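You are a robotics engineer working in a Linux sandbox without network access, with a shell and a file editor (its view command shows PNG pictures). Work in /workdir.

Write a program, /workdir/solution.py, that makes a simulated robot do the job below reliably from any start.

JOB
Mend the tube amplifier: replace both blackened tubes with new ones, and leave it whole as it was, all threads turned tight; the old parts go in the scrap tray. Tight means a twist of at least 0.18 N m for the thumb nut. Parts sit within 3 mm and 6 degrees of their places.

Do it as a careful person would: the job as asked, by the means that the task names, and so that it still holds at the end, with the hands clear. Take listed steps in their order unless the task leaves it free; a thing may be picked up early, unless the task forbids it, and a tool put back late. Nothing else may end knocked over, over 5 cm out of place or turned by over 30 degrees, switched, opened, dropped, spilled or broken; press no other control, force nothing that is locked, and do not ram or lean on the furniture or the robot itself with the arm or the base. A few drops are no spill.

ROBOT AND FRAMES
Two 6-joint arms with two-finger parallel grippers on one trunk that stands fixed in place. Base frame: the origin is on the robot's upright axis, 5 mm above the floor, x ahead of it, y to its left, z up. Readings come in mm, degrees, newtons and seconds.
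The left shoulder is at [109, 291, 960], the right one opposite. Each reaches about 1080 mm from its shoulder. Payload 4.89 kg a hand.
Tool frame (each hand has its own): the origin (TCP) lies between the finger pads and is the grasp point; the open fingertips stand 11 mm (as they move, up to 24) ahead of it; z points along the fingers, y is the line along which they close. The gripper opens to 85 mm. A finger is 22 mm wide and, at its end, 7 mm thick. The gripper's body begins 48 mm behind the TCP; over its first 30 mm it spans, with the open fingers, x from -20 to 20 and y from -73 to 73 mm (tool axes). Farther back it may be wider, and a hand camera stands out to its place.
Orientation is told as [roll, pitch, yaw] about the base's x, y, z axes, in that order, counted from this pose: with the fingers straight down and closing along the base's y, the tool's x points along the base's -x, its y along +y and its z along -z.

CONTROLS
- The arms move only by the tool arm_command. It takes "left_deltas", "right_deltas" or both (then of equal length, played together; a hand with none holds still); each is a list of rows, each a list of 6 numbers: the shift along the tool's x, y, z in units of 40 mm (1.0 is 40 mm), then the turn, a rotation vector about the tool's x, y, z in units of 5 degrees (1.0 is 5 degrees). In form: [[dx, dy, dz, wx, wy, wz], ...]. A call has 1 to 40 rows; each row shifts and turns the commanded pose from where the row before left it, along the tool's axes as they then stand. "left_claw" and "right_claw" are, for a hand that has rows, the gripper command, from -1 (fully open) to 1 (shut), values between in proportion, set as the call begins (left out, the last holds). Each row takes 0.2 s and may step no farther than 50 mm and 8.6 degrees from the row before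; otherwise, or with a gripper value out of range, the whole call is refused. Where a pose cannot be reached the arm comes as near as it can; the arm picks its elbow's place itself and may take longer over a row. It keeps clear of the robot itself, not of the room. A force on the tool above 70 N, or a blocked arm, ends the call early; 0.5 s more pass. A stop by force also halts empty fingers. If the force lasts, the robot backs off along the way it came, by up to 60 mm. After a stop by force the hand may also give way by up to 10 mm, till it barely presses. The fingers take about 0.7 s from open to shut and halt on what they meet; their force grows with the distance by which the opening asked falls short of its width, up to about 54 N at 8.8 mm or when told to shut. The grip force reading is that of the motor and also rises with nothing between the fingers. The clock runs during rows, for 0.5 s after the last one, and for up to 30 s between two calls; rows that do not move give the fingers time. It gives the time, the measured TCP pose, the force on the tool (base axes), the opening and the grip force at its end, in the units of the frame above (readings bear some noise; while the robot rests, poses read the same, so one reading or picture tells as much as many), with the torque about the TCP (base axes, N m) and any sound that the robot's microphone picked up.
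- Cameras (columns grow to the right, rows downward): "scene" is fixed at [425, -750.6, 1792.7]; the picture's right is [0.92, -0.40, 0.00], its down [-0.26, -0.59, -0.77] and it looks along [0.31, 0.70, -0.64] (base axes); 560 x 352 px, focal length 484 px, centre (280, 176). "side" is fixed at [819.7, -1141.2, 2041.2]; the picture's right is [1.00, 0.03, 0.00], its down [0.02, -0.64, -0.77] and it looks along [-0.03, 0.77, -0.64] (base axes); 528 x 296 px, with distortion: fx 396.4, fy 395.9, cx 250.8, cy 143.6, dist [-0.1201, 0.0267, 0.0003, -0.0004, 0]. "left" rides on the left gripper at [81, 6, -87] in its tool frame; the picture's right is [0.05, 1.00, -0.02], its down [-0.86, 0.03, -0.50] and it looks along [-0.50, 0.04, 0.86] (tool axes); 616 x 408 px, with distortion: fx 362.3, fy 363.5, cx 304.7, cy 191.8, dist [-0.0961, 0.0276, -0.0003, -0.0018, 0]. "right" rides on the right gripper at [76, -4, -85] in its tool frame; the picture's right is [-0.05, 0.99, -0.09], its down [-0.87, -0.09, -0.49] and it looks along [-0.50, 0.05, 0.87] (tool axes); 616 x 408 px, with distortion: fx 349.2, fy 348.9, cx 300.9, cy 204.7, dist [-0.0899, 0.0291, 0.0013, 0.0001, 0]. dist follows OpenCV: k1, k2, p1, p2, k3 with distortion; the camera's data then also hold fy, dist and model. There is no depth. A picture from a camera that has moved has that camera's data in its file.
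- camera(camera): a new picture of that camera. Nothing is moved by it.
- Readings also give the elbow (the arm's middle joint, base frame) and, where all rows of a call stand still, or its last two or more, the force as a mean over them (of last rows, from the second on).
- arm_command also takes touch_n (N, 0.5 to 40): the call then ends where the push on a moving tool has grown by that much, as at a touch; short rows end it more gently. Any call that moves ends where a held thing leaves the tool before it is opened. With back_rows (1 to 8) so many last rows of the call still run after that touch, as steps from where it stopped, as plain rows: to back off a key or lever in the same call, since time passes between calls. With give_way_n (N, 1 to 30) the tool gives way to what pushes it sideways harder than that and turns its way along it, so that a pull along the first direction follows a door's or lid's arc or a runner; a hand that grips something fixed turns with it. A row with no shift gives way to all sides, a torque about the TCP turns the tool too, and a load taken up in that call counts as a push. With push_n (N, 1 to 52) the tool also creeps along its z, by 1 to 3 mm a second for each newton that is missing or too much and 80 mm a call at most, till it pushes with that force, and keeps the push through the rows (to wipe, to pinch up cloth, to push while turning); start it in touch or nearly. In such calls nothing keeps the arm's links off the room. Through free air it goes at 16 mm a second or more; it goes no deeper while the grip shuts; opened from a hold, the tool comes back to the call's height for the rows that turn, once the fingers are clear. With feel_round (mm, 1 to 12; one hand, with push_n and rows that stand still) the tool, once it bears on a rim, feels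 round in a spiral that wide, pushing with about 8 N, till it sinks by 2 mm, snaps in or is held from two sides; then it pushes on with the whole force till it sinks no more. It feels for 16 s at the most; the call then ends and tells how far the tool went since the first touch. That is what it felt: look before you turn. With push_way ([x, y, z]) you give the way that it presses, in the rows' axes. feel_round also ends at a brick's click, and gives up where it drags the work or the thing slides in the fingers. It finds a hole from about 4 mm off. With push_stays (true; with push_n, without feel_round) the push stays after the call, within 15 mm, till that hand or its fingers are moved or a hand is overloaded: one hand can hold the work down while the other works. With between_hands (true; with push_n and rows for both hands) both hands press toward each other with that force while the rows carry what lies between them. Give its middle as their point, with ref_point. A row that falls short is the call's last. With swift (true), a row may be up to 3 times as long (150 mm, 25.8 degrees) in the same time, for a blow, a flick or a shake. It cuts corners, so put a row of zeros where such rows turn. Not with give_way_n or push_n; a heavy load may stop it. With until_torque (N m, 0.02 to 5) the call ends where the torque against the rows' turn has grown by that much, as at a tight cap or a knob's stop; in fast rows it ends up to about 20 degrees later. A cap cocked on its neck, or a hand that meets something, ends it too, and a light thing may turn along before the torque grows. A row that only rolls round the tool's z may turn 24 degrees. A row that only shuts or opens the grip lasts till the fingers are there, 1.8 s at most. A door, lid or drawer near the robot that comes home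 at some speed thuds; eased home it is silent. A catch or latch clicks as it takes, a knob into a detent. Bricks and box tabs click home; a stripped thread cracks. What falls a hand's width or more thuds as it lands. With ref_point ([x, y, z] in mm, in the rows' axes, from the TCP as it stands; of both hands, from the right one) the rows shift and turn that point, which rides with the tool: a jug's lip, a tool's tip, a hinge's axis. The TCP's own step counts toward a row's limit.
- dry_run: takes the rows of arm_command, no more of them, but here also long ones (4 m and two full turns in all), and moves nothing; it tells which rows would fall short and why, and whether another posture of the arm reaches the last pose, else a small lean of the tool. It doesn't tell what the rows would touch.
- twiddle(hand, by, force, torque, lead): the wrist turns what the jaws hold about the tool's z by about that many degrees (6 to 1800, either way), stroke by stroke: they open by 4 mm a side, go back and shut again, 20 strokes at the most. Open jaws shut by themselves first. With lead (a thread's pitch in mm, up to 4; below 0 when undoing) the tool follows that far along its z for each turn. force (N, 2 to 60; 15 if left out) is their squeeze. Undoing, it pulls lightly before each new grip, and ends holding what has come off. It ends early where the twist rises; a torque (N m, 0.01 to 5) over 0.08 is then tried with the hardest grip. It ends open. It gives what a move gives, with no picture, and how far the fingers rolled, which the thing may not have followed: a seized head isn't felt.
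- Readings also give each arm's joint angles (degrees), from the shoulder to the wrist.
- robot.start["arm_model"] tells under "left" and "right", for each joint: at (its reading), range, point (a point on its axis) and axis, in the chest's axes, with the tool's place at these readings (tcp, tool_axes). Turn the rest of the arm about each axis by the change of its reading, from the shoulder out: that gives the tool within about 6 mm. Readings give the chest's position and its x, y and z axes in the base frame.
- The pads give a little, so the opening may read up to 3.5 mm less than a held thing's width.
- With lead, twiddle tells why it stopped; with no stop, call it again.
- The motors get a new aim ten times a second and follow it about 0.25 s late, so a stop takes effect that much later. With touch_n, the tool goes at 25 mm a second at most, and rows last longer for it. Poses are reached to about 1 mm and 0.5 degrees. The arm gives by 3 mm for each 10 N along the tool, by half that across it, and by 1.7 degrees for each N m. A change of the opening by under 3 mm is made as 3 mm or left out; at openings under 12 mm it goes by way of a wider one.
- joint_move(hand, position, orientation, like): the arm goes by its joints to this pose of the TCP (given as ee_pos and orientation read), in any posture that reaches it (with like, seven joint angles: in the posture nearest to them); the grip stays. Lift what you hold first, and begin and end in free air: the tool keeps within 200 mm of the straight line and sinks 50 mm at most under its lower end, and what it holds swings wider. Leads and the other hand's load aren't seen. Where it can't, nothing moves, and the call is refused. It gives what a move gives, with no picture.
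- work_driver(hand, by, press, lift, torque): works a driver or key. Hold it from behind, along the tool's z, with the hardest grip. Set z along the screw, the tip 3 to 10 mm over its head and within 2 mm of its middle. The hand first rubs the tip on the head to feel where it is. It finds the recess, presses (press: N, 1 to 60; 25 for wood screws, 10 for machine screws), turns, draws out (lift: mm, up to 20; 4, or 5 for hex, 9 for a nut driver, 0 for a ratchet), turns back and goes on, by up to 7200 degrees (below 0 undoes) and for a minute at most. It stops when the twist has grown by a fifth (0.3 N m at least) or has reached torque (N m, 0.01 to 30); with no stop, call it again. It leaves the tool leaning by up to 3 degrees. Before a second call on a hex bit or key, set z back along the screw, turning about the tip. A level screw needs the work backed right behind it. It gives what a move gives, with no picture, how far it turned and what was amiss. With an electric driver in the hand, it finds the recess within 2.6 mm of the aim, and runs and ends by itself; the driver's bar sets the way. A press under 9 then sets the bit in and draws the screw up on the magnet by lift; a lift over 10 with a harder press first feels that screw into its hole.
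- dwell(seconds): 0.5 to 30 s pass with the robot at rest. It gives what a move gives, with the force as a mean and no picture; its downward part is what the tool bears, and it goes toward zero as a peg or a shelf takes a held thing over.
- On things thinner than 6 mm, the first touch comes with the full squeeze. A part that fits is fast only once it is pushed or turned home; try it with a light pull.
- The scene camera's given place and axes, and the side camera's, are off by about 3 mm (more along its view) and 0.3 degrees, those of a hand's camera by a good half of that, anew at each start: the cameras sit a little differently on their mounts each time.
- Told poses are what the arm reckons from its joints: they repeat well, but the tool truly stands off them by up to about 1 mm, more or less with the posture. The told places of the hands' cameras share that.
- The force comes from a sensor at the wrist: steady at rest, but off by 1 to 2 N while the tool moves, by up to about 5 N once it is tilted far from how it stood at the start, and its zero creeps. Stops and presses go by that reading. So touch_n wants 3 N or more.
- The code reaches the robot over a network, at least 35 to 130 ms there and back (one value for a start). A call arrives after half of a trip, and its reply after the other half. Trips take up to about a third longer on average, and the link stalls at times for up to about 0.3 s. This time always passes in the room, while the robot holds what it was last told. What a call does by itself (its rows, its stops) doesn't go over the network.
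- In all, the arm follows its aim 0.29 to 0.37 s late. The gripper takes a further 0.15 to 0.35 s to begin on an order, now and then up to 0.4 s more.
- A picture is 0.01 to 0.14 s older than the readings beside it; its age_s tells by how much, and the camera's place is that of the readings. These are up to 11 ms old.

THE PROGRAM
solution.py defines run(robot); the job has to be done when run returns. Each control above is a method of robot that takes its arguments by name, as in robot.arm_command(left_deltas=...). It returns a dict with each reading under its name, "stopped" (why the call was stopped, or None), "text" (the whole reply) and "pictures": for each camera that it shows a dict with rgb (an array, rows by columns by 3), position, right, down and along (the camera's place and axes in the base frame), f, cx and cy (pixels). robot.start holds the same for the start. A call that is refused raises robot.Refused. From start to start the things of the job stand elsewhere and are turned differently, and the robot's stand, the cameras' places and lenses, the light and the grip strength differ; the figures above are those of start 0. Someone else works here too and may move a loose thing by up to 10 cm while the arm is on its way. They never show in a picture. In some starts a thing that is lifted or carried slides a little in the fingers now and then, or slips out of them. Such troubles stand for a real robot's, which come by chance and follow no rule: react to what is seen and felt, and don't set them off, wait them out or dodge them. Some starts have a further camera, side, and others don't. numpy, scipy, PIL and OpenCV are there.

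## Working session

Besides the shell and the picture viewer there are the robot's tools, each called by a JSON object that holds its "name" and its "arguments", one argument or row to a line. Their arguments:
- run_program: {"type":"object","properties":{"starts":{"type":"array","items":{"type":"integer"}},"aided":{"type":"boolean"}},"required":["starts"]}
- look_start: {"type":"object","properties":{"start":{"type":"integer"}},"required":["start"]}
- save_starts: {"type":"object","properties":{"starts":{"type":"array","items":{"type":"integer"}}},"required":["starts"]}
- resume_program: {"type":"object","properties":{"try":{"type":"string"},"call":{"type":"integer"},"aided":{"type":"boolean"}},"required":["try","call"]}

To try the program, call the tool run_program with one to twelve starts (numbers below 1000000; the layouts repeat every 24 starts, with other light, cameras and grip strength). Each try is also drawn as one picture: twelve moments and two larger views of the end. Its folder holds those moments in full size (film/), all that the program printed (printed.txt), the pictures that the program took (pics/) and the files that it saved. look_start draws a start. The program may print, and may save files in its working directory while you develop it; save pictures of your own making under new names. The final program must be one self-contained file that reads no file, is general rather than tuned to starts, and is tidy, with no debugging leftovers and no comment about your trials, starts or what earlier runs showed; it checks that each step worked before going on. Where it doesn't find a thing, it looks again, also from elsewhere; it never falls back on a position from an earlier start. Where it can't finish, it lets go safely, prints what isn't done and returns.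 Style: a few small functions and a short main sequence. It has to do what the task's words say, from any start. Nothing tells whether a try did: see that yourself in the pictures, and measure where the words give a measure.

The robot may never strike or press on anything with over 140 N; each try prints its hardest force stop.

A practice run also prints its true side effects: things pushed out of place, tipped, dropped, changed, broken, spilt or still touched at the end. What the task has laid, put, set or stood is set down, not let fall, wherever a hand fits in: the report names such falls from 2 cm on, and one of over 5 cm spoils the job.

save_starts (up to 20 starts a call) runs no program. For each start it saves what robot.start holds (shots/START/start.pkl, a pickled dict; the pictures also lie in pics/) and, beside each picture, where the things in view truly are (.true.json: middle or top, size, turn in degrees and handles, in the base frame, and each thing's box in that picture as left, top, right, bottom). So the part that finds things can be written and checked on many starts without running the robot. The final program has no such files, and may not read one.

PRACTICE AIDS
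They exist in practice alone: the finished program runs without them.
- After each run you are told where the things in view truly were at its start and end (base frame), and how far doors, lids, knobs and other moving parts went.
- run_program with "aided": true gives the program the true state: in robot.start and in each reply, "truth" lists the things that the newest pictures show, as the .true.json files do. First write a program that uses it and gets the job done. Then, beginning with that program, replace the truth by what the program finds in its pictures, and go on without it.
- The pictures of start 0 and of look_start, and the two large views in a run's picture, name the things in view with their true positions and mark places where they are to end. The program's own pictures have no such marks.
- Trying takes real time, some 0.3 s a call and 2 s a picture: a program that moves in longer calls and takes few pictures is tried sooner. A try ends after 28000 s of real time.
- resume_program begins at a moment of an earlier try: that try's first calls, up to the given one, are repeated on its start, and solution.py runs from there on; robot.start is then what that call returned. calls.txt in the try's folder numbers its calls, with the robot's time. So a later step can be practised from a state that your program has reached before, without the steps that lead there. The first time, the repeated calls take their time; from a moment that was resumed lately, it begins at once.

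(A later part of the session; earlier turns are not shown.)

View /workdir/v/sc0.png

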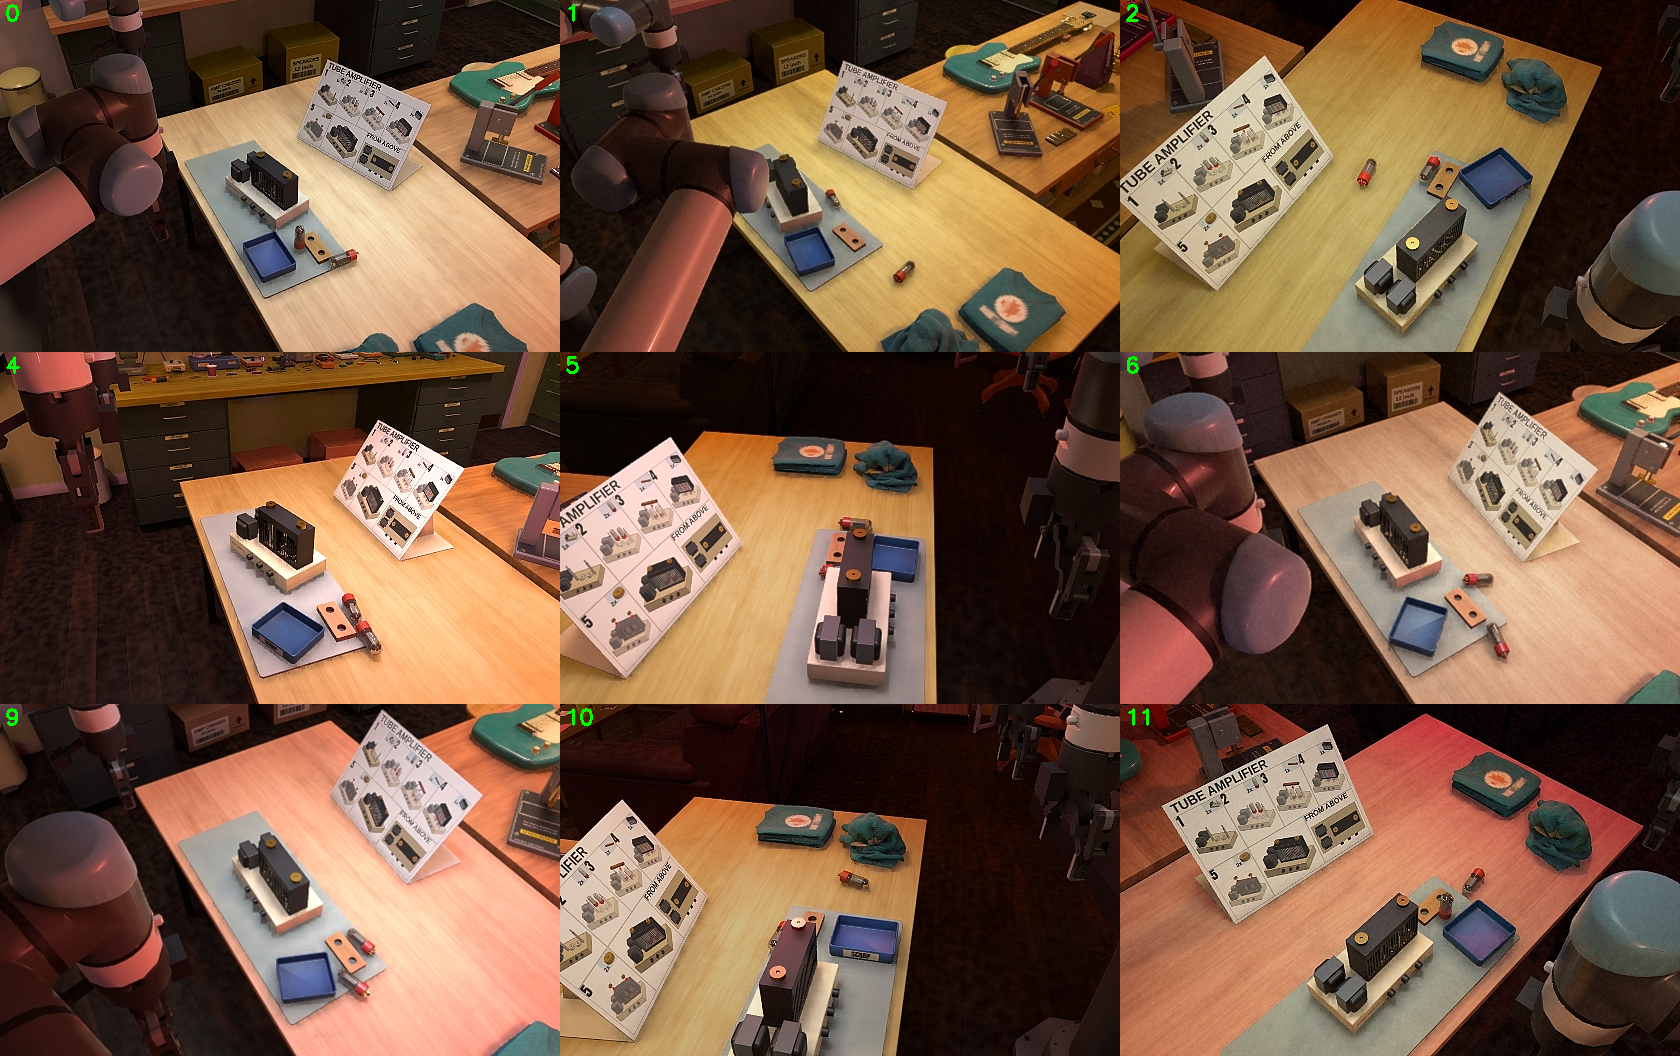

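View /workdir/v/sc1.png

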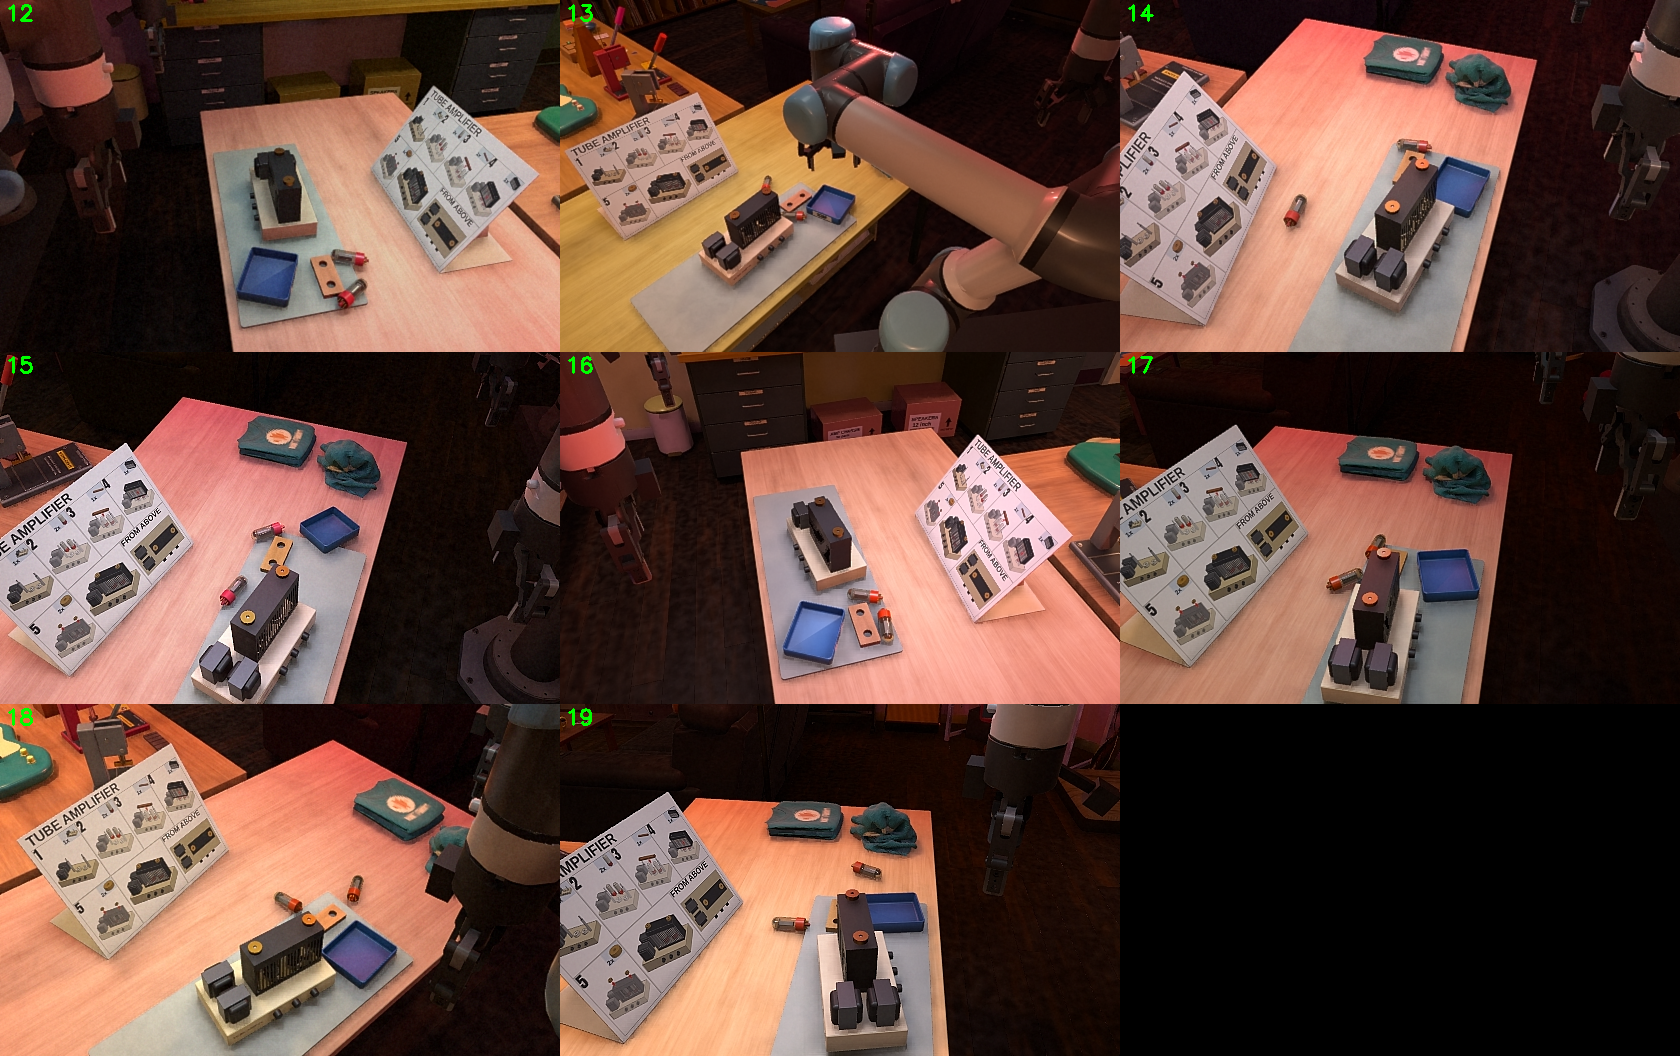

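```bash
cd /workdir
cat > lib.py <<'E'
import numpy as np, cv2, pickle
from scipy.spatial.transform import Rotation as Rot
DOWN = np.diag([-1.0, 1.0, -1.0])
UP = np.array([0, 0, 1.0])
def unit(v):
    v = np.asarray(v, float); return v / np.linalg.norm(v)
def rot(axis, deg):
    return Rot.from_rotvec(unit(axis) * np.radians(deg)).as_matrix()
def down(yaw):
    return rot(UP, yaw) @ DOWN
def rpy(R):
    return Rot.from_matrix(R @ DOWN).as_euler('xyz', degrees=True).tolist()
class Hand:
    def __init__(s, robot, name):
        s.robot, s.name = robot, name
        s.take(robot.start)
    def take(s, r):
        n = s.name
        s.r = r
        s.p = np.array(r[n + '_ee_pos'], float)
        s.R = Rot.from_euler('xyz', r[n + '_orientation'], degrees=True).as_matrix() @ DOWN
        s.F = np.array(r[n + '_wrist_force']); s.T = np.array(r[n + '_wrist_torque'])
        s.w = r[n + '_width']; s.q = r[n + '_joint angles']; s.g = r[n + '_grip_force']
        return r
    def say(s, tag=''):
        print(tag, 't', s.r['time_s'], s.name, 'p', s.p, 'o', s.r[s.name + '_orientation'], 'F', s.F, 'T', s.T, 'w', s.w, 'g', s.g, 'stop', s.r['stopped'])
    def extra(s):
        print('   ', [l for l in s.r['text'].split('\n') if not l.startswith(('left_', 'right_', 'chest', 'time_s'))])
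    def rows(s, p, R, step=40, turn=7):
        rv = Rot.from_matrix(s.R.T @ R).as_rotvec()
        d = np.asarray(p) - s.p
        n = int(max(1, np.ceil(np.linalg.norm(d) / step), np.ceil(np.degrees(np.linalg.norm(rv)) / turn)))
        return [[*((s.R @ Rot.from_rotvec(rv * i / n).as_matrix()).T @ d / n / 40), *(np.degrees(rv) / n / 5)] for i in range(n)]
    def send(s, rows, width=None, **kw):
        for i in range(0, len(rows), 40):
            a = {s.name + '_deltas': [[float(x) for x in r] for r in rows[i:i + 40]], **kw}
            if width is not None: a[s.name + '_claw'] = float(np.clip(1 - 2 * width / 85, -1, 1))
            r = s.take(s.robot.arm_command(**a))
            if r['stopped']: break
        return r
    def go(s, p, R=None, step=40, turn=7, **kw):
        return s.send(s.rows(p, s.R if R is None else R, step, turn), **kw)
    def grip(s, w):
        return s.send([[0] * 6] * 1, width=w)
    def jm(s, p, R, **kw):
        return s.take(s.robot.joint_move(hand=s.name, position=[float(x) for x in p], orientation=rpy(R), **kw))
    def pic(s, tag=None):
        r = s.robot.camera(camera=s.name)
        c = r['pictures'][s.name]
        if tag:
            cv2.imwrite(tag + '.png', c['rgb'][:, :, ::-1])
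            pickle.dump(dict(c, truth=r.get('truth'), p=s.p, R=s.R), open(tag + '.pkl', 'wb'))
        return c
    def mount(s, c):
        s.cp = s.R.T @ (c['position'] - s.p); s.ca = s.R.T @ c['along']
    def view(s, target, dist, R):
        return np.asarray(target) - R @ (s.cp + s.ca * dist)
def things(r, name):
    out = []
    t = r['truth']
    return [x for x in t if x['name'] == name]
E
cat > solution.py <<'E'
from lib import *
def run(robot):
    print(robot.start['truth'])
    L, Rr = Hand(robot, 'left'), Hand(robot, 'right')
    for h in (L, Rr): h.mount(robot.start['pictures'][h.name])
    R = rot([0,1,0], -30) @ down(0)
    L.go(L.view([1110, 330, 850], 330, R), R); L.say(); L.extra(); print(L.r.keys(), L.r['pictures'].keys()); L.pic('leaf')
    L.go(L.view([1110, 400, 880], 210, R), R); L.say(); L.pic('leaf2')
    L.go(L.view([1110, 280, 880], 210, R), R); L.say(); L.pic('leaf3')
    R = down(17)
    L.go(L.view([843, 258, 900], 230, R), R); L.say(); L.pic('top')
    R = rot(UP, 17) @ rot([0,1,0], -40) @ DOWN
    L.go(L.view([843, 258, 850], 260, R), R); L.say(); L.pic('front')
    L.go([540, 460, 1150], DOWN)
    R = down(30)
    Rr.go(Rr.view([860, 20, 760], 300, R), R); Rr.say(); Rr.pic('tubes')
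    R = rot(UP, 50) @ rot([0,1,0], -25) @ DOWN
    Rr.go(Rr.view([838, 67, 770], 200, R), R); Rr.say(); Rr.pic('stand')
    Rr.go(Rr.p + [0,0,80])
    R = rot(UP, 20) @ rot([0,1,0], -10) @ DOWN
    Rr.go(Rr.view([931, -25, 759], 170, R), R); Rr.say(); Rr.pic('lie')
E
```

```text
(no output)
```

{"name": "run_program", "arguments": {
  "starts": [0],
  "aided": true
}}

```text
start 0: the program crashed; ended at 0 s after 0 calls; force stops 0; side effects: none; picture: runs/002_start0/film.png
truly, at the start (base frame, mm): tube cage middle [843.0, 258.0, 846.0], turned -73.0 degrees; red-based tube middle [838.0, 67.0, 787.0], turned -53.0 degrees; red-based tube middle [931.0, -25.0, 759.0], turned -101.0 degrees; thumb nut middle [826.0, 316.0, 905.0], turned -73.0 degrees; thumb nut middle [860.0, 200.0, 906.0], turned -165.0 degrees; blackened tube middle [836.0, 283.0, 839.0], turned -73.0 degrees; blackened tube middle [851.0, 233.0, 839.0], turned -73.0 degrees; scrap tray top [743.0, 63.0, 748.0], turned 93.0 degrees
truly, at the end (base frame, mm): tube cage middle [843.0, 258.0, 846.0], turned -73.0 degrees; red-based tube middle [838.0, 67.0, 787.0], turned -53.0 degrees; red-based tube middle [931.0, -25.0, 759.0], turned -101.0 degrees; thumb nut middle [826.0, 316.0, 905.0], turned -73.0 degrees; thumb nut middle [860.0, 200.0, 906.0], turned -165.0 degrees; blackened tube middle [836.0, 283.0, 839.0], turned -73.0 degrees; blackened tube middle [851.0, 233.0, 839.0], turned -73.0 degrees; scrap tray top [743.0, 63.0, 748.0], turned 93.0 degrees
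Traceback (most recent call last):
  File "solution.py", line 1, in <module>
    from lib import *
ModuleNotFoundError: No module named 'lib'
```

```bash
cd /workdir; tail -n +2 solution.py > e1.py; cat lib.py e1.py > solution.py
```

```text
(no output)
```

{"name": "run_program", "arguments": {
  "starts": [0],
  "aided": true
}}

```text
start 0: the program ran to its end; ended at 23 s after 18 calls; force stops 0; side effects: none; picture: runs/003_start0/film.png
truly, at the start (base frame, mm): tube cage middle [843.0, 258.0, 846.0], turned -73.0 degrees; red-based tube middle [838.0, 67.0, 787.0], turned -53.0 degrees; red-based tube middle [931.0, -25.0, 759.0], turned -101.0 degrees; thumb nut middle [826.0, 316.0, 905.0], turned -73.0 degrees; thumb nut middle [860.0, 200.0, 906.0], turned -165.0 degrees; blackened tube middle [836.0, 283.0, 839.0], turned -73.0 degrees; blackened tube middle [851.0, 233.0, 839.0], turned -73.0 degrees; scrap tray top [743.0, 63.0, 748.0], turned 93.0 degrees
truly, at the end (base frame, mm): tube cage middle [843.0, 258.0, 846.0], turned -73.0 degrees; red-based tube middle [838.0, 67.0, 787.0], turned -53.0 degrees; red-based tube middle [931.0, -25.0, 759.0], turned -101.0 degrees; thumb nut middle [826.0, 316.0, 905.0], turned -73.0 degrees; thumb nut middle [860.0, 200.0, 906.0], turned -165.0 degrees; blackened tube middle [836.0, 283.0, 839.0], turned -73.0 degrees; blackened tube middle [851.0, 233.0, 839.0], turned -73.0 degrees; scrap tray top [743.0, 63.0, 748.0], turned 93.0 degrees; scrap tray middle [743.0, 63.0, 759.0], turned 93.0 degrees; teal band t-shirt middle [825.0, -351.0, 767.0], its own corners (two of the hem, then the upper outer ends) [[746.0, -360.0, 736.0], [818.0, -347.0, 736.0], [880.0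, -446.0, 736.0], [766.0, -277.0, 736.0]], the middle of its top edge [910.0, -368.0, 740.0], 20% lying open; repair board middle [799.0, 280.0, 746.0], turned -87.0 degrees; amplifier chassis middle [827.0, 294.0, 826.0], turned -73.0 degrees; folded teal t-shirt middle [1071.0, -385.0, 745.0], turned -88.0 degrees; folded teal t-shirt middle [1073.0, -388.0, 766.0], turned -85.0 degrees
157.0, 54.0, 105.0], 'yaw': -73.0, 'tilt': 0, 'foot_top_z': [794.0, 899.0]}, {'name': 'red-based tube', 'centre': [838.0, 67.0, 787.0], 'size': [31.0, 31.0, 87.0], 'yaw': -53.0, 'tilt': 0, 'foot_top_z': [744.0, 831.0]}, {'name': 'red-based tube', 'centre': [931.0, -25.0, 759.0], 'size': [31.0, 31.0, 87.0], 'yaw': -101.0, 'tilt': 91, 'foot_top_z': [740.0, 777.0]}, {'name': 'thumb nut', 'centre': [826.0, 316.0, 905.0], 'size': [26.0, 26.0, 13.0], 'yaw': -73.0, 'tilt': 0, 'foot_top_z': [899.0, 911.0]}, {'name': 'thumb nut', 'centre': [860.0, 200.0, 906.0], 'size': [26.0, 26.0, 13.0], 'yaw': -165.0, 'tilt': 0, 'foot_top_z': [899.0, 912.0]}, {'name': 'blackened tube', 'centre': [836.0, 283.0, 839.0], 'size': [31.0, 31.0, 87.0], 'yaw': -73.0, 'tilt': 0, 'foot_top_z': [795.0, 882.0]}, {'name': 'blackened tube', 'centre': [851.0, 233.0, 839.0], 'size': [31.0, 31.0, 87.0], 'yaw': -73.0, 'tilt': 0, 'foot_top_z': [795.0, 882.0]}, {'name': 'scrap tray', 'top': [743.0, 63.0, 748.0], 'size': [123.0, 95.0], 'yaw': 93.0}]
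 t 3.1 left p [934.6 310.2 978. ] o [0.2, -29.8, 0.1] F [1.  0.4 3.7] T [-0.06  0.41 -0.04] w 85.3 g 0.0 stop None
    ["left joints allow a turn about the tool's z of: [170.0, -170.0]"]
dict_keys(['stopped', 'text', 'time_s', 'left_ee_pos', 'left_orientation', 'left_wrist_force', 'left_wrist_torque', 'left_width', 'left_grip_force', 'left_joint angles', 'left_elbow', 'right_ee_pos', 'right_orientation', 'right_wrist_force', 'right_wrist_torque', 'right_width', 'right_grip_force', 'right_joint angles', 'right_elbow', "left joints allow a turn about the tool's z of", 'chest position', 'chest axes', 'truth', 'pictures']) dict_keys([])
 t 5.5 left p [1041.   386.3  949.6] o [-0.1, -30.1, -0.3] F [1.2 0.4 2.9] T [-0.06  0.35 -0.03] w 85.3 g 0.1 stop None
 t 7.2 left p [1040.7  265.8  948.7] o [-0.1, -30.1, 0.2] F [1.1 0.2 2.5] T [-0.05  0.34 -0.03] w 85.3 g 0.0 stop None
 t 10.0 left p [ 812.8  233.7 1011.7] o [0.0, 0.1, 17.0] F [ 0.6 -0.2  0.7] T [0.03 0.08 0.  ] w 85.3 g 0.1 stop None
 t 12.1 left p [724.6 206.4 922.5] o [-0.3, -40.1, 17.1] F [0.8 0.6 3.7] T [-0.18  0.45 -0.04] w 85.3 g 0.1 stop None
 t 17.8 right p [801.5 -25.  933.2] o [0.2, 0.1, 30.1] F [-0.3  0.1  0.4] T [-0.01 -0.06 -0.01] w 85.3 g 0.0 stop None
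 t 19.6 right p [806.6  19.7 837.4] o [-0.1, -24.9, 50.0] F [-1.4  0.8  0.8] T [-0.15 -0.12 -0.06] w 85.3 g 0.0 stop None
 t 22.5 right p [914.1 -35.5 817.1] o [0.0, -10.1, 20.1] F [-0.7  0.8  0.5] T [-0.09 -0.1  -0.02] w 85.3 g 0.1 stop None
```

```bash
cd /workdir; ls runs/003_start0 runs/003_start0/pics; cat > mont.py <<'E'
import sys,cv2,numpy as np
# mont.py out cols scale files...
out,cols,sc=sys.argv[1],int(sys.argv[2]),float(sys.argv[3])
ims=[]
for f in sys.argv[4:]:
    crop=None
    if ':' in f: f,crop=f.split(':'); crop=list(map(int,crop.split(',')))
    i=cv2.imread(f)
    if crop: i=i[crop[1]:crop[3],crop[0]:crop[2]]
    i=cv2.resize(i,None,fx=sc,fy=sc,interpolation=cv2.INTER_CUBIC if sc>1 else cv2.INTER_AREA)
    cv2.putText(i,f.replace('runs/','')[-34:],(3,12),0,0.4,(0,255,0),1)
    ims.append(i)
H=max(i.shape[0] for i in ims);W=max(i.shape[1] for i in ims)
rows=-(-len(ims)//cols)
o=np.zeros((rows*H,cols*W,3),np.uint8)
for k,i in enumerate(ims): o[k//cols*H:k//cols*H+i.shape[0],k%cols*W:k%cols*W+i.shape[1]]=i
cv2.imwrite(out,o)
E
cd runs/003_start0; python3 ../../mont.py ../../v/a.png 2 1.3 leaf.png leaf2.png leaf3.png top.png;  python3 ../../mont.py ../../v/b.png 2 1.3 front.png tubes.png stand.png lie.png
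```

```text
runs/003_start0:
calls.txt
film
film.png
front.pkl
front.png
leaf.pkl
leaf.png
leaf2.pkl
leaf2.png
leaf3.pkl
leaf3.png
lie.pkl
lie.png
pics
printed.txt
solution.py
stand.pkl
stand.png
top.pkl
top.png
tubes.pkl
tubes.png

runs/003_start0/pics:
000_left.json
000_left.png
000_right.json
000_right.png
000_scene.json
000_scene.png
000_side.json
000_side.png
002_left.json
002_left.png
005_left.json
005_left.png
007_left.json
007_left.png
009_left.json
009_left.png
012_left.json
012_left.png
016_right.json
016_right.png
018_right.json
018_right.png
021_right.json
021_right.png
```

View /workdir/v/a.png

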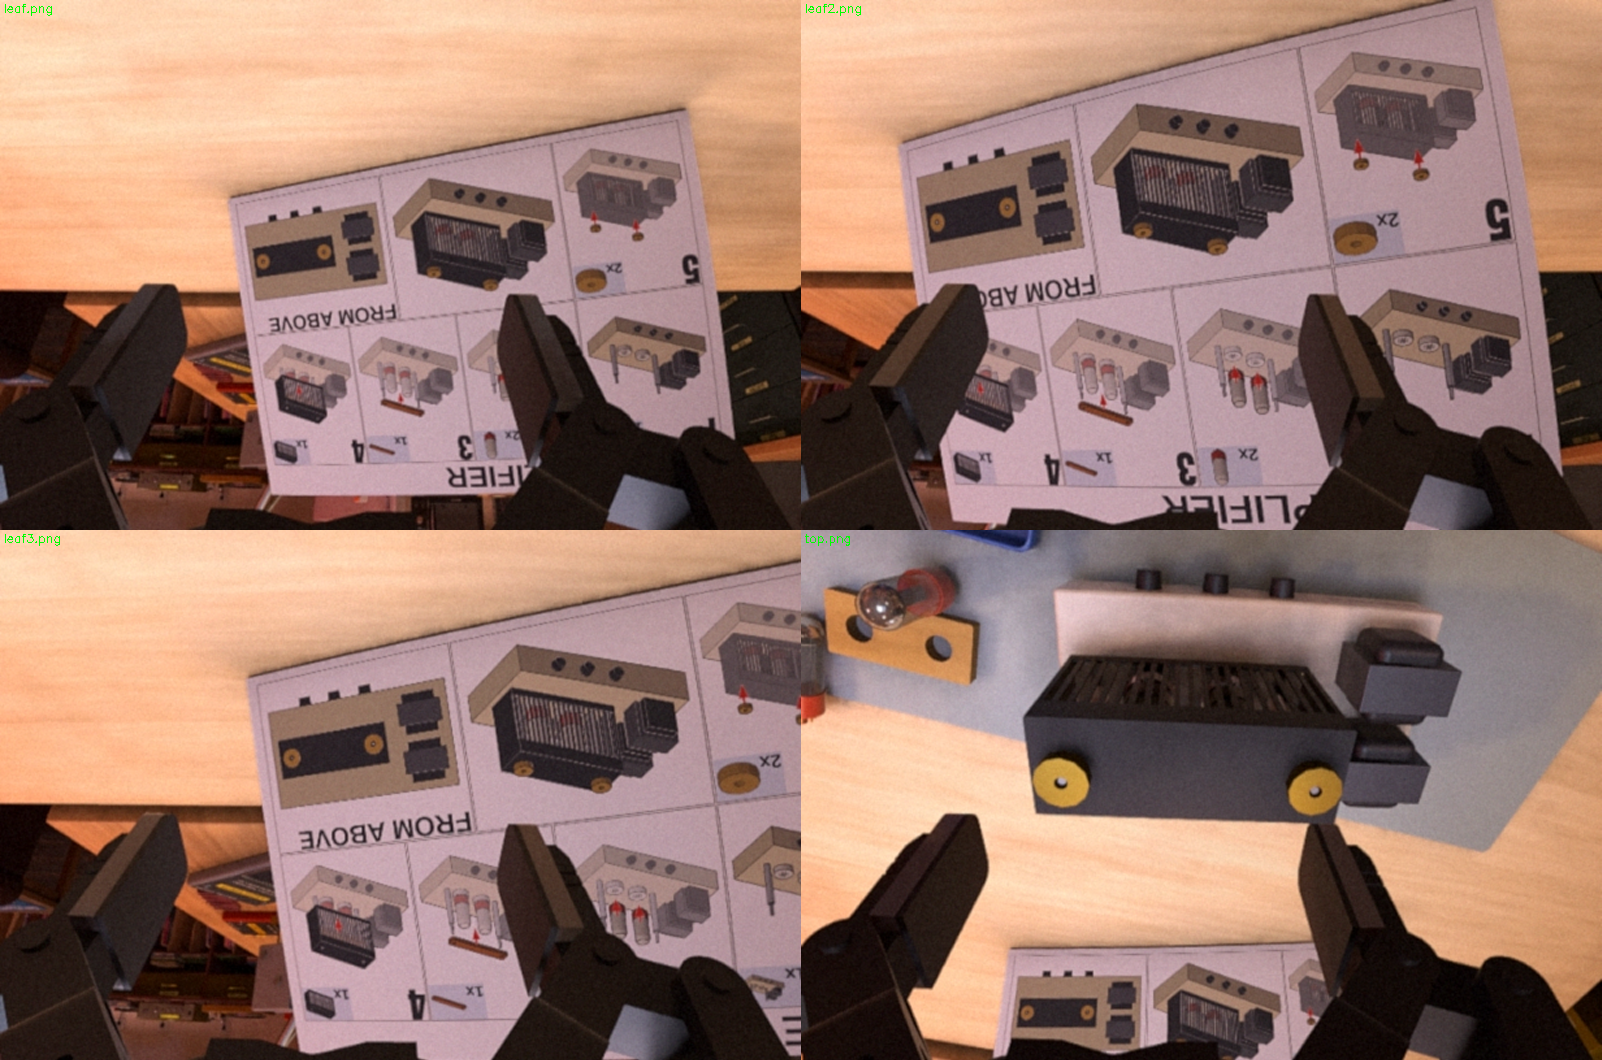

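View /workdir/v/b.png

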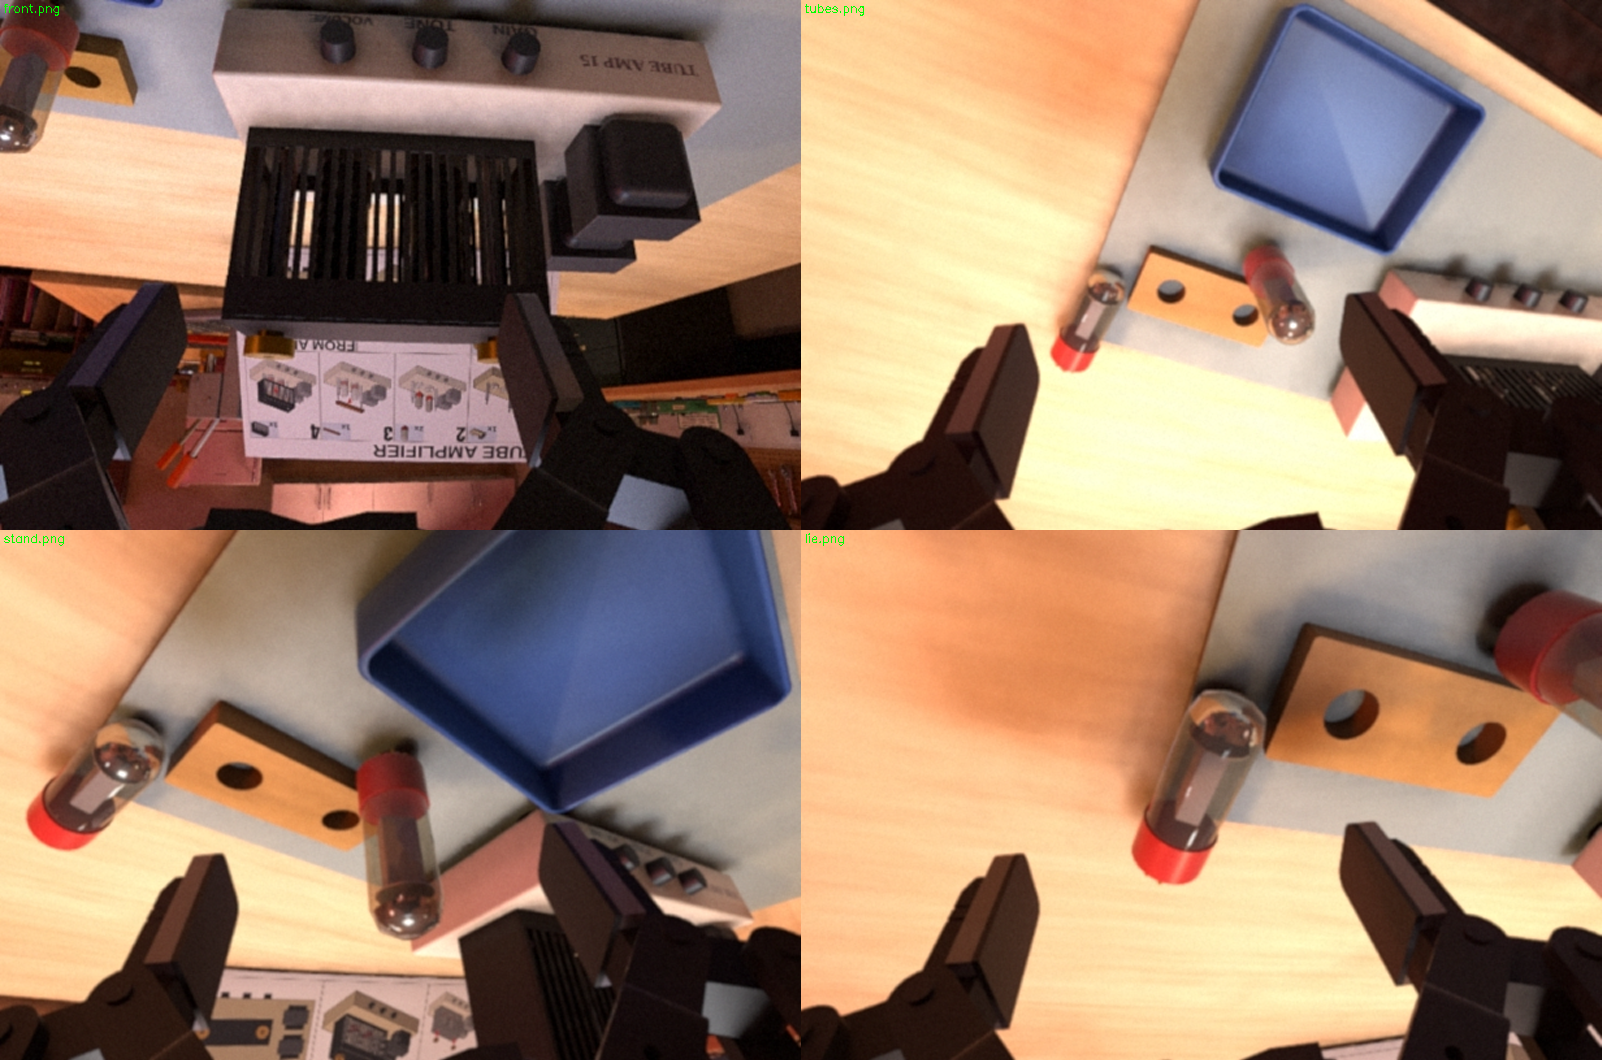

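```bash
cd /workdir
cat > e1.py <<'E'
def run(robot):
    L, Rr = Hand(robot, 'left'), Hand(robot, 'right')
    for h in (L, Rr): h.mount(robot.start['pictures'][h.name])
    nuts = things(robot.start, 'thumb nut')
    R = down(17)
    for k, n in enumerate(nuts):
        c = np.array(n['centre']); c[2] = 899 + 26
        L.go(c + [0, 0, 40], R, width=45); L.say(); L.pic(f'nut{k}')
        L.go(c, R, step=10); L.say()
        for i in range(4):
            L.take(robot.twiddle(hand='left', by=-1800, force=30, lead=-1.0)); L.say('tw'); L.extra()
            L.pic(f'tw{k}{i}'); print(things(robot.camera(camera='scene'), 'thumb nut'))
            if L.w < 28: break
        L.go(L.p + [0, 0, 40], step=10); L.say()
        L.go([720 + 50 * k, 480, 970], R)
        L.go([720 + 50 * k, 480, 790], R)
        L.go([720 + 50 * k, 480, 760], R, step=2, touch_n=4); L.say('down'); L.extra()
        L.grip(45); L.say()
        L.go(L.p + [0, 0, 60]); L.pic(f'park{k}')
        L.go(L.p + [0, 0, 150])
    L.grip(85)
    L.go(L.view([843, 258, 900], 230, R), R); L.say(); L.pic('top')
E
cat lib.py e1.py > solution.py
```

```text
(no output)
```

{"name": "run_program", "arguments": {
  "starts": [0],
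  "aided": true
}}

```text
start 0: the program ran to its end; ended at 461 s after 46 calls; force stops 0; side effects: none; picture: runs/004_start0/film.png
truly, at the start (base frame, mm): tube cage middle [843.0, 258.0, 846.0], turned -73.0 degrees; red-based tube middle [838.0, 67.0, 787.0], turned -53.0 degrees; red-based tube middle [931.0, -25.0, 759.0], turned -101.0 degrees; thumb nut middle [826.0, 316.0, 905.0], turned -73.0 degrees; thumb nut middle [860.0, 200.0, 906.0], turned -165.0 degrees; blackened tube middle [836.0, 283.0, 839.0], turned -73.0 degrees; blackened tube middle [851.0, 233.0, 839.0], turned -73.0 degrees; scrap tray top [743.0, 63.0, 748.0], turned 93.0 degrees
truly, at the end (base frame, mm): tube cage middle [843.0, 258.0, 846.0], turned -73.0 degrees; red-based tube middle [838.0, 67.0, 787.0], turned -53.0 degrees; red-based tube middle [931.0, -25.0, 759.0], turned -101.0 degrees; thumb nut middle [721.0, 480.0, 750.0], turned 105.0 degrees; thumb nut middle [770.0, 479.0, 750.0], turned -169.0 degrees; blackened tube middle [836.0, 283.0, 839.0], turned -73.0 degrees; blackened tube middle [851.0, 233.0, 839.0], turned -73.0 degrees; scrap tray top [743.0, 63.0, 748.0], turned 93.0 degrees; amplifier chassis middle [827.0, 294.0, 826.0], turned -73.0 degrees; repair board middle [799.0, 280.0, 746.0], turned -87.0 degrees; scrap tray middle [743.0, 63.0, 759.0], turned 93.0 degrees
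 -0.2, 16.9] F [ 0.3 -1.2 -0.3] T [0.17 0.04 0.  ] w 44.6 g 0.1 stop None
 t 245.8 left p [859.5 198.7 925.6] o [-0.2, -0.2, 17.4] F [-0.2 -0.5  0.5] T [ 0.1  -0.04  0.02] w 44.6 g 0.0 stop None
tw t 314.9 left p [860.2 200.5 928.4] o [0.0, 0.1, 147.5] F [ 0.7 -0.5  0.8] T [0.09 0.11 0.01] w 38.9 g 0.1 stop None
    ['fingers rolled: -850.0', 'strokes: 6']
[{'name': 'thumb nut', 'centre': [721.0, 480.0, 750.0], 'size': [26.0, 26.0, 13.0], 'yaw': 105.0, 'tilt': 0, 'foot_top_z': [744.0, 756.0]}, {'name': 'thumb nut', 'centre': [860.0, 200.0, 908.0], 'size': [26.0, 26.0, 13.0], 'yaw': -37.0, 'tilt': 0, 'foot_top_z': [902.0, 914.0]}]
tw t 379.4 left p [860.5 199.8 931.2] o [-0.6, -0.4, 147.7] F [-0.1 -0.1 -0.1] T [0.02 0.   0.01] w 38.9 g 0.2 stop None
    ['fingers rolled: -720.0', 'strokes: 5']
[{'name': 'thumb nut', 'centre': [721.0, 480.0, 750.0], 'size': [26.0, 26.0, 13.0], 'yaw': 105.0, 'tilt': 0, 'foot_top_z': [744.0, 756.0]}, {'name': 'thumb nut', 'centre': [860.0, 200.0, 910.0], 'size': [26.0, 26.0, 13.0], 'yaw': -37.0, 'tilt': 0, 'foot_top_z': [904.0, 916.0]}]
tw t 442.4 left p [860.4 200.4 938.2] o [-0.1, -0.7, 147.8] F [ 0.3 -0.2 -0.3] T [0.03 0.05 0.01] w 25.9 g 54.1 stop it has come off its thread and is still held
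    ['fingers rolled: -720.0', 'strokes: 5', 'stopped: it has come off its thread and is still held']
[{'name': 'thumb nut', 'centre': [721.0, 480.0, 750.0], 'size': [26.0, 26.0, 13.0], 'yaw': 105.0, 'tilt': 0, 'foot_top_z': [744.0, 756.0]}, {'name': 'thumb nut', 'centre': [861.0, 201.0, 917.0], 'size': [26.0, 26.0, 13.0], 'yaw': -38.0, 'tilt': 1, 'foot_top_z': [910.0, 923.0]}]
 t 444.1 left p [860.3 200.4 978.3] o [0.0, -0.7, 147.8] F [ 0.2  0.5 -0.4] T [-0.07  0.05  0.02] w 25.9 g 53.9 stop None
down t 453.2 left p [770.4 479.4 771.5] o [-0.3, 0.3, 17.0] F [ 0.2 -0.2  1.7] T [0.03 0.05 0.02] w 25.9 g 54.1 stop stopped in row 11 (left hand): the force on the tool changed by as much as was asked; the commanded pose now lies on the row's line, as far along as the tool got
    ["left joints allow a turn about the tool's z of: [170.0, -170.0]", "stopped in row 11 (left hand): the force on the tool changed by as much as was asked; the commanded pose now lies on the row's line, as far along as the tool got"]
 t 454.5 left p [770.4 479.4 771.5] o [-0.3, 0.3, 17.0] F [ 0.2 -0.1  0.8] T [0.02 0.05 0.01] w 44.6 g 0.1 stop None
 t 460.7 left p [ 811.8  232.6 1011.2] o [0.1, 0.2, 17.0] F [ 0.5 -0.1  0.1] T [0.01 0.08 0.02] w 85.0 g 0.2 stop None
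```

```bash
cd /workdir; cd runs/004_start0; head -16 printed.txt | cut -c1-330; cat calls.txt | cut -c1-150| sed -n '1,8p;44,50p'; python3 ../../mont.py ../../v/a.png 2 1.2 nut0.png tw02.png park1.png top.png
```

```text
 t 3.5 left p [825.2 315.8 965.5] o [0.2, 0.0, 16.8] F [ 0.2 -0.4  0.2] T [0.06 0.02 0.  ] w 45.4 g 0.0 stop None
 t 6.1 left p [826.2 316.7 924.7] o [-0.2, 0.3, 17.2] F [ 0.3 -0.5  0.6] T [0.07 0.04 0.01] w 45.4 g 0.1 stop None
tw t 76.8 left p [826.6 315.3 928.4] o [-0.4, 0.1, 157.7] F [ 0.1 -0.3 -0.3] T [0.03 0.01 0.01] w 38.9 g 0.0 stop None
    ['fingers rolled: -860.0', 'strokes: 6']
[{'name': 'thumb nut', 'centre': [826.0, 316.0, 907.0], 'size': [26.0, 26.0, 13.0], 'yaw': 67.0, 'tilt': 0, 'foot_top_z': [901.0, 914.0]}, {'name': 'thumb nut', 'centre': [860.0, 200.0, 906.0], 'size': [26.0, 26.0, 13.0], 'yaw': -165.0, 'tilt': 0, 'foot_top_z': [899.0, 912.0]}]
tw t 142.2 left p [825.9 315.7 930.5] o [0.1, 0.0, 158.3] F [ 1.  -0.4  0. ] T [0.05 0.14 0.  ] w 38.9 g 0.0 stop None
    ['fingers rolled: -720.0', 'strokes: 5']
[{'name': 'thumb nut', 'centre': [826.0, 316.0, 909.0], 'size': [26.0, 26.0, 13.0], 'yaw': 67.0, 'tilt': 0, 'foot_top_z': [903.0, 915.0]}, {'name': 'thumb nut', 'centre': [860.0, 200.0, 906.0], 'size': [26.0, 26.0, 13.0], 'yaw': -165.0, 'tilt': 0, 'foot_top_z': [899.0, 912.0]}]
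tw t 206.4 left p [825.6 315.6 932.8] o [-0.5, -0.4, 158.2] F [ 0.3 -0.7  0.3] T [0.09 0.05 0.01] w 38.9 g 0.1 stop None
    ['fingers rolled: -720.0', 'strokes: 5']
[{'name': 'thumb nut', 'centre': [826.0, 316.0, 911.0], 'size': [26.0, 26.0, 13.0], 'yaw': 66.0, 'tilt': 0, 'foot_top_z': [905.0, 917.0]}, {'name': 'thumb nut', 'centre': [860.0, 200.0, 906.0], 'size': [26.0, 26.0, 13.0], 'yaw': -165.0, 'tilt': 0, 'foot_top_z': [899.0, 912.0]}]
tw t 225.0 left p [825.8 315.6 938. ] o [-0.4, -0.5, 148.2] F [-0.1 -0.3 -0.3] T [ 0.05 -0.01  0.  ] w 25.9 g 54.1 stop it has come off its thread and is still held
    ['fingers rolled: -170.0', 'strokes: 2', 'stopped: it has come off its thread and is still held']
[{'name': 'thumb nut', 'centre': [826.0, 316.0, 916.0], 'size': [26.0, 26.0, 13.0], 'yaw': -123.0, 'tilt': 1, 'foot_top_z': [910.0, 923.0]}, {'name': 'thumb nut', 'centre': [860.0, 200.0, 906.0], 'size': [26.0, 26.0, 13.0], 'yaw': -165.0, 'tilt': 0, 'foot_top_z': [899.0, 912.0]}]
 t 226.8 left p [826.1 315.7 978.8] o [-0.4, -0.5, 148.2] F [ 0.7 -0.1 -0.7] T [0.01 0.09 0.  ] w 25.9 g 54.3 stop None
down t 236.1 left p [720.4 479.7 771.7] o [0.0, 0.1, 16.9] F [-0.1 -1.2  1.6] T [ 0.15 -0.04  0.02] w 25.9 g 53.9 stop stopped in row 12 (left hand): the force on the tool changed by as much as was asked; the commanded pose now lies on the row's line, as far along as the tool got
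1 3.5 s arm_command
2 3.6 s camera
3 6.1 s arm_command
4 76.8 s twiddle
5 77.0 s camera
6 77.1 s camera
7 142.2 s twiddle
8 142.3 s camera
44 458.6 s arm_command
45 460.7 s arm_command
46 460.8 s camera
```

View /workdir/v/a.png

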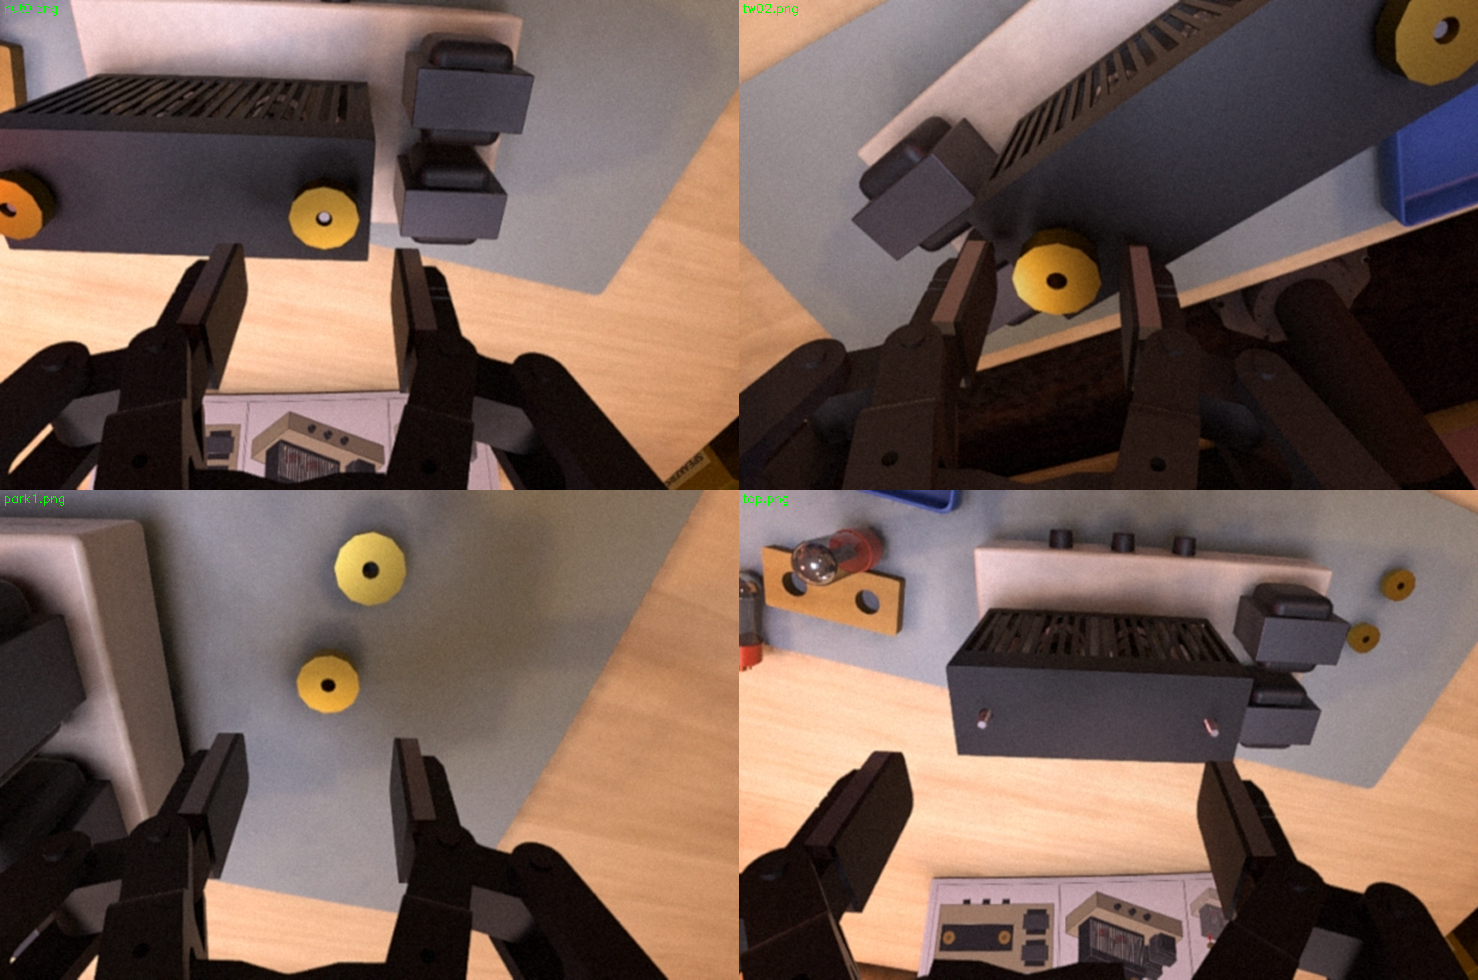

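```bash
cd /workdir
cat > e1.py <<'E'
def run(robot):
    import time; t0=time.time()
    L, Rr = Hand(robot, 'left'), Hand(robot, 'right')
    L.mount(L.pic())
    R = down(17-90)
    c = np.array([843,258,899-5.])
    L.go(c + [0, 0, 60], R, width=75); L.say()
    L.go(c, R, step=15); L.say(); L.pic('c0')
    L.grip(48); L.say()
    L.go(L.p + [0,0,15], step=3); L.say()
    L.go(L.p + [0,0,115], step=15); L.say(); L.pic('c1')
    R2 = down(0)
    L.go([800,550,1025], R2); L.say()
    L.go([800,550,860], R2); L.say()
    L.go([800,550,835], R2, step=2, touch_n=4); L.say()
    L.grip(85)
    L.go(L.p+[0,0,150])
    R = down(17)
    L.go(L.view([843, 258, 890], 200, R), R); L.say(); L.pic('top')
    print(robot.camera(camera='left')['truth'])
    R = rot(UP, 17) @ rot([0,1,0], -40) @ DOWN
    L.go(L.view([843, 258, 850], 220, R), R); L.say(); L.pic('front')
    print(time.time()-t0)
E
cat lib.py e1.py > solution.py
```

```text
(no output)
```

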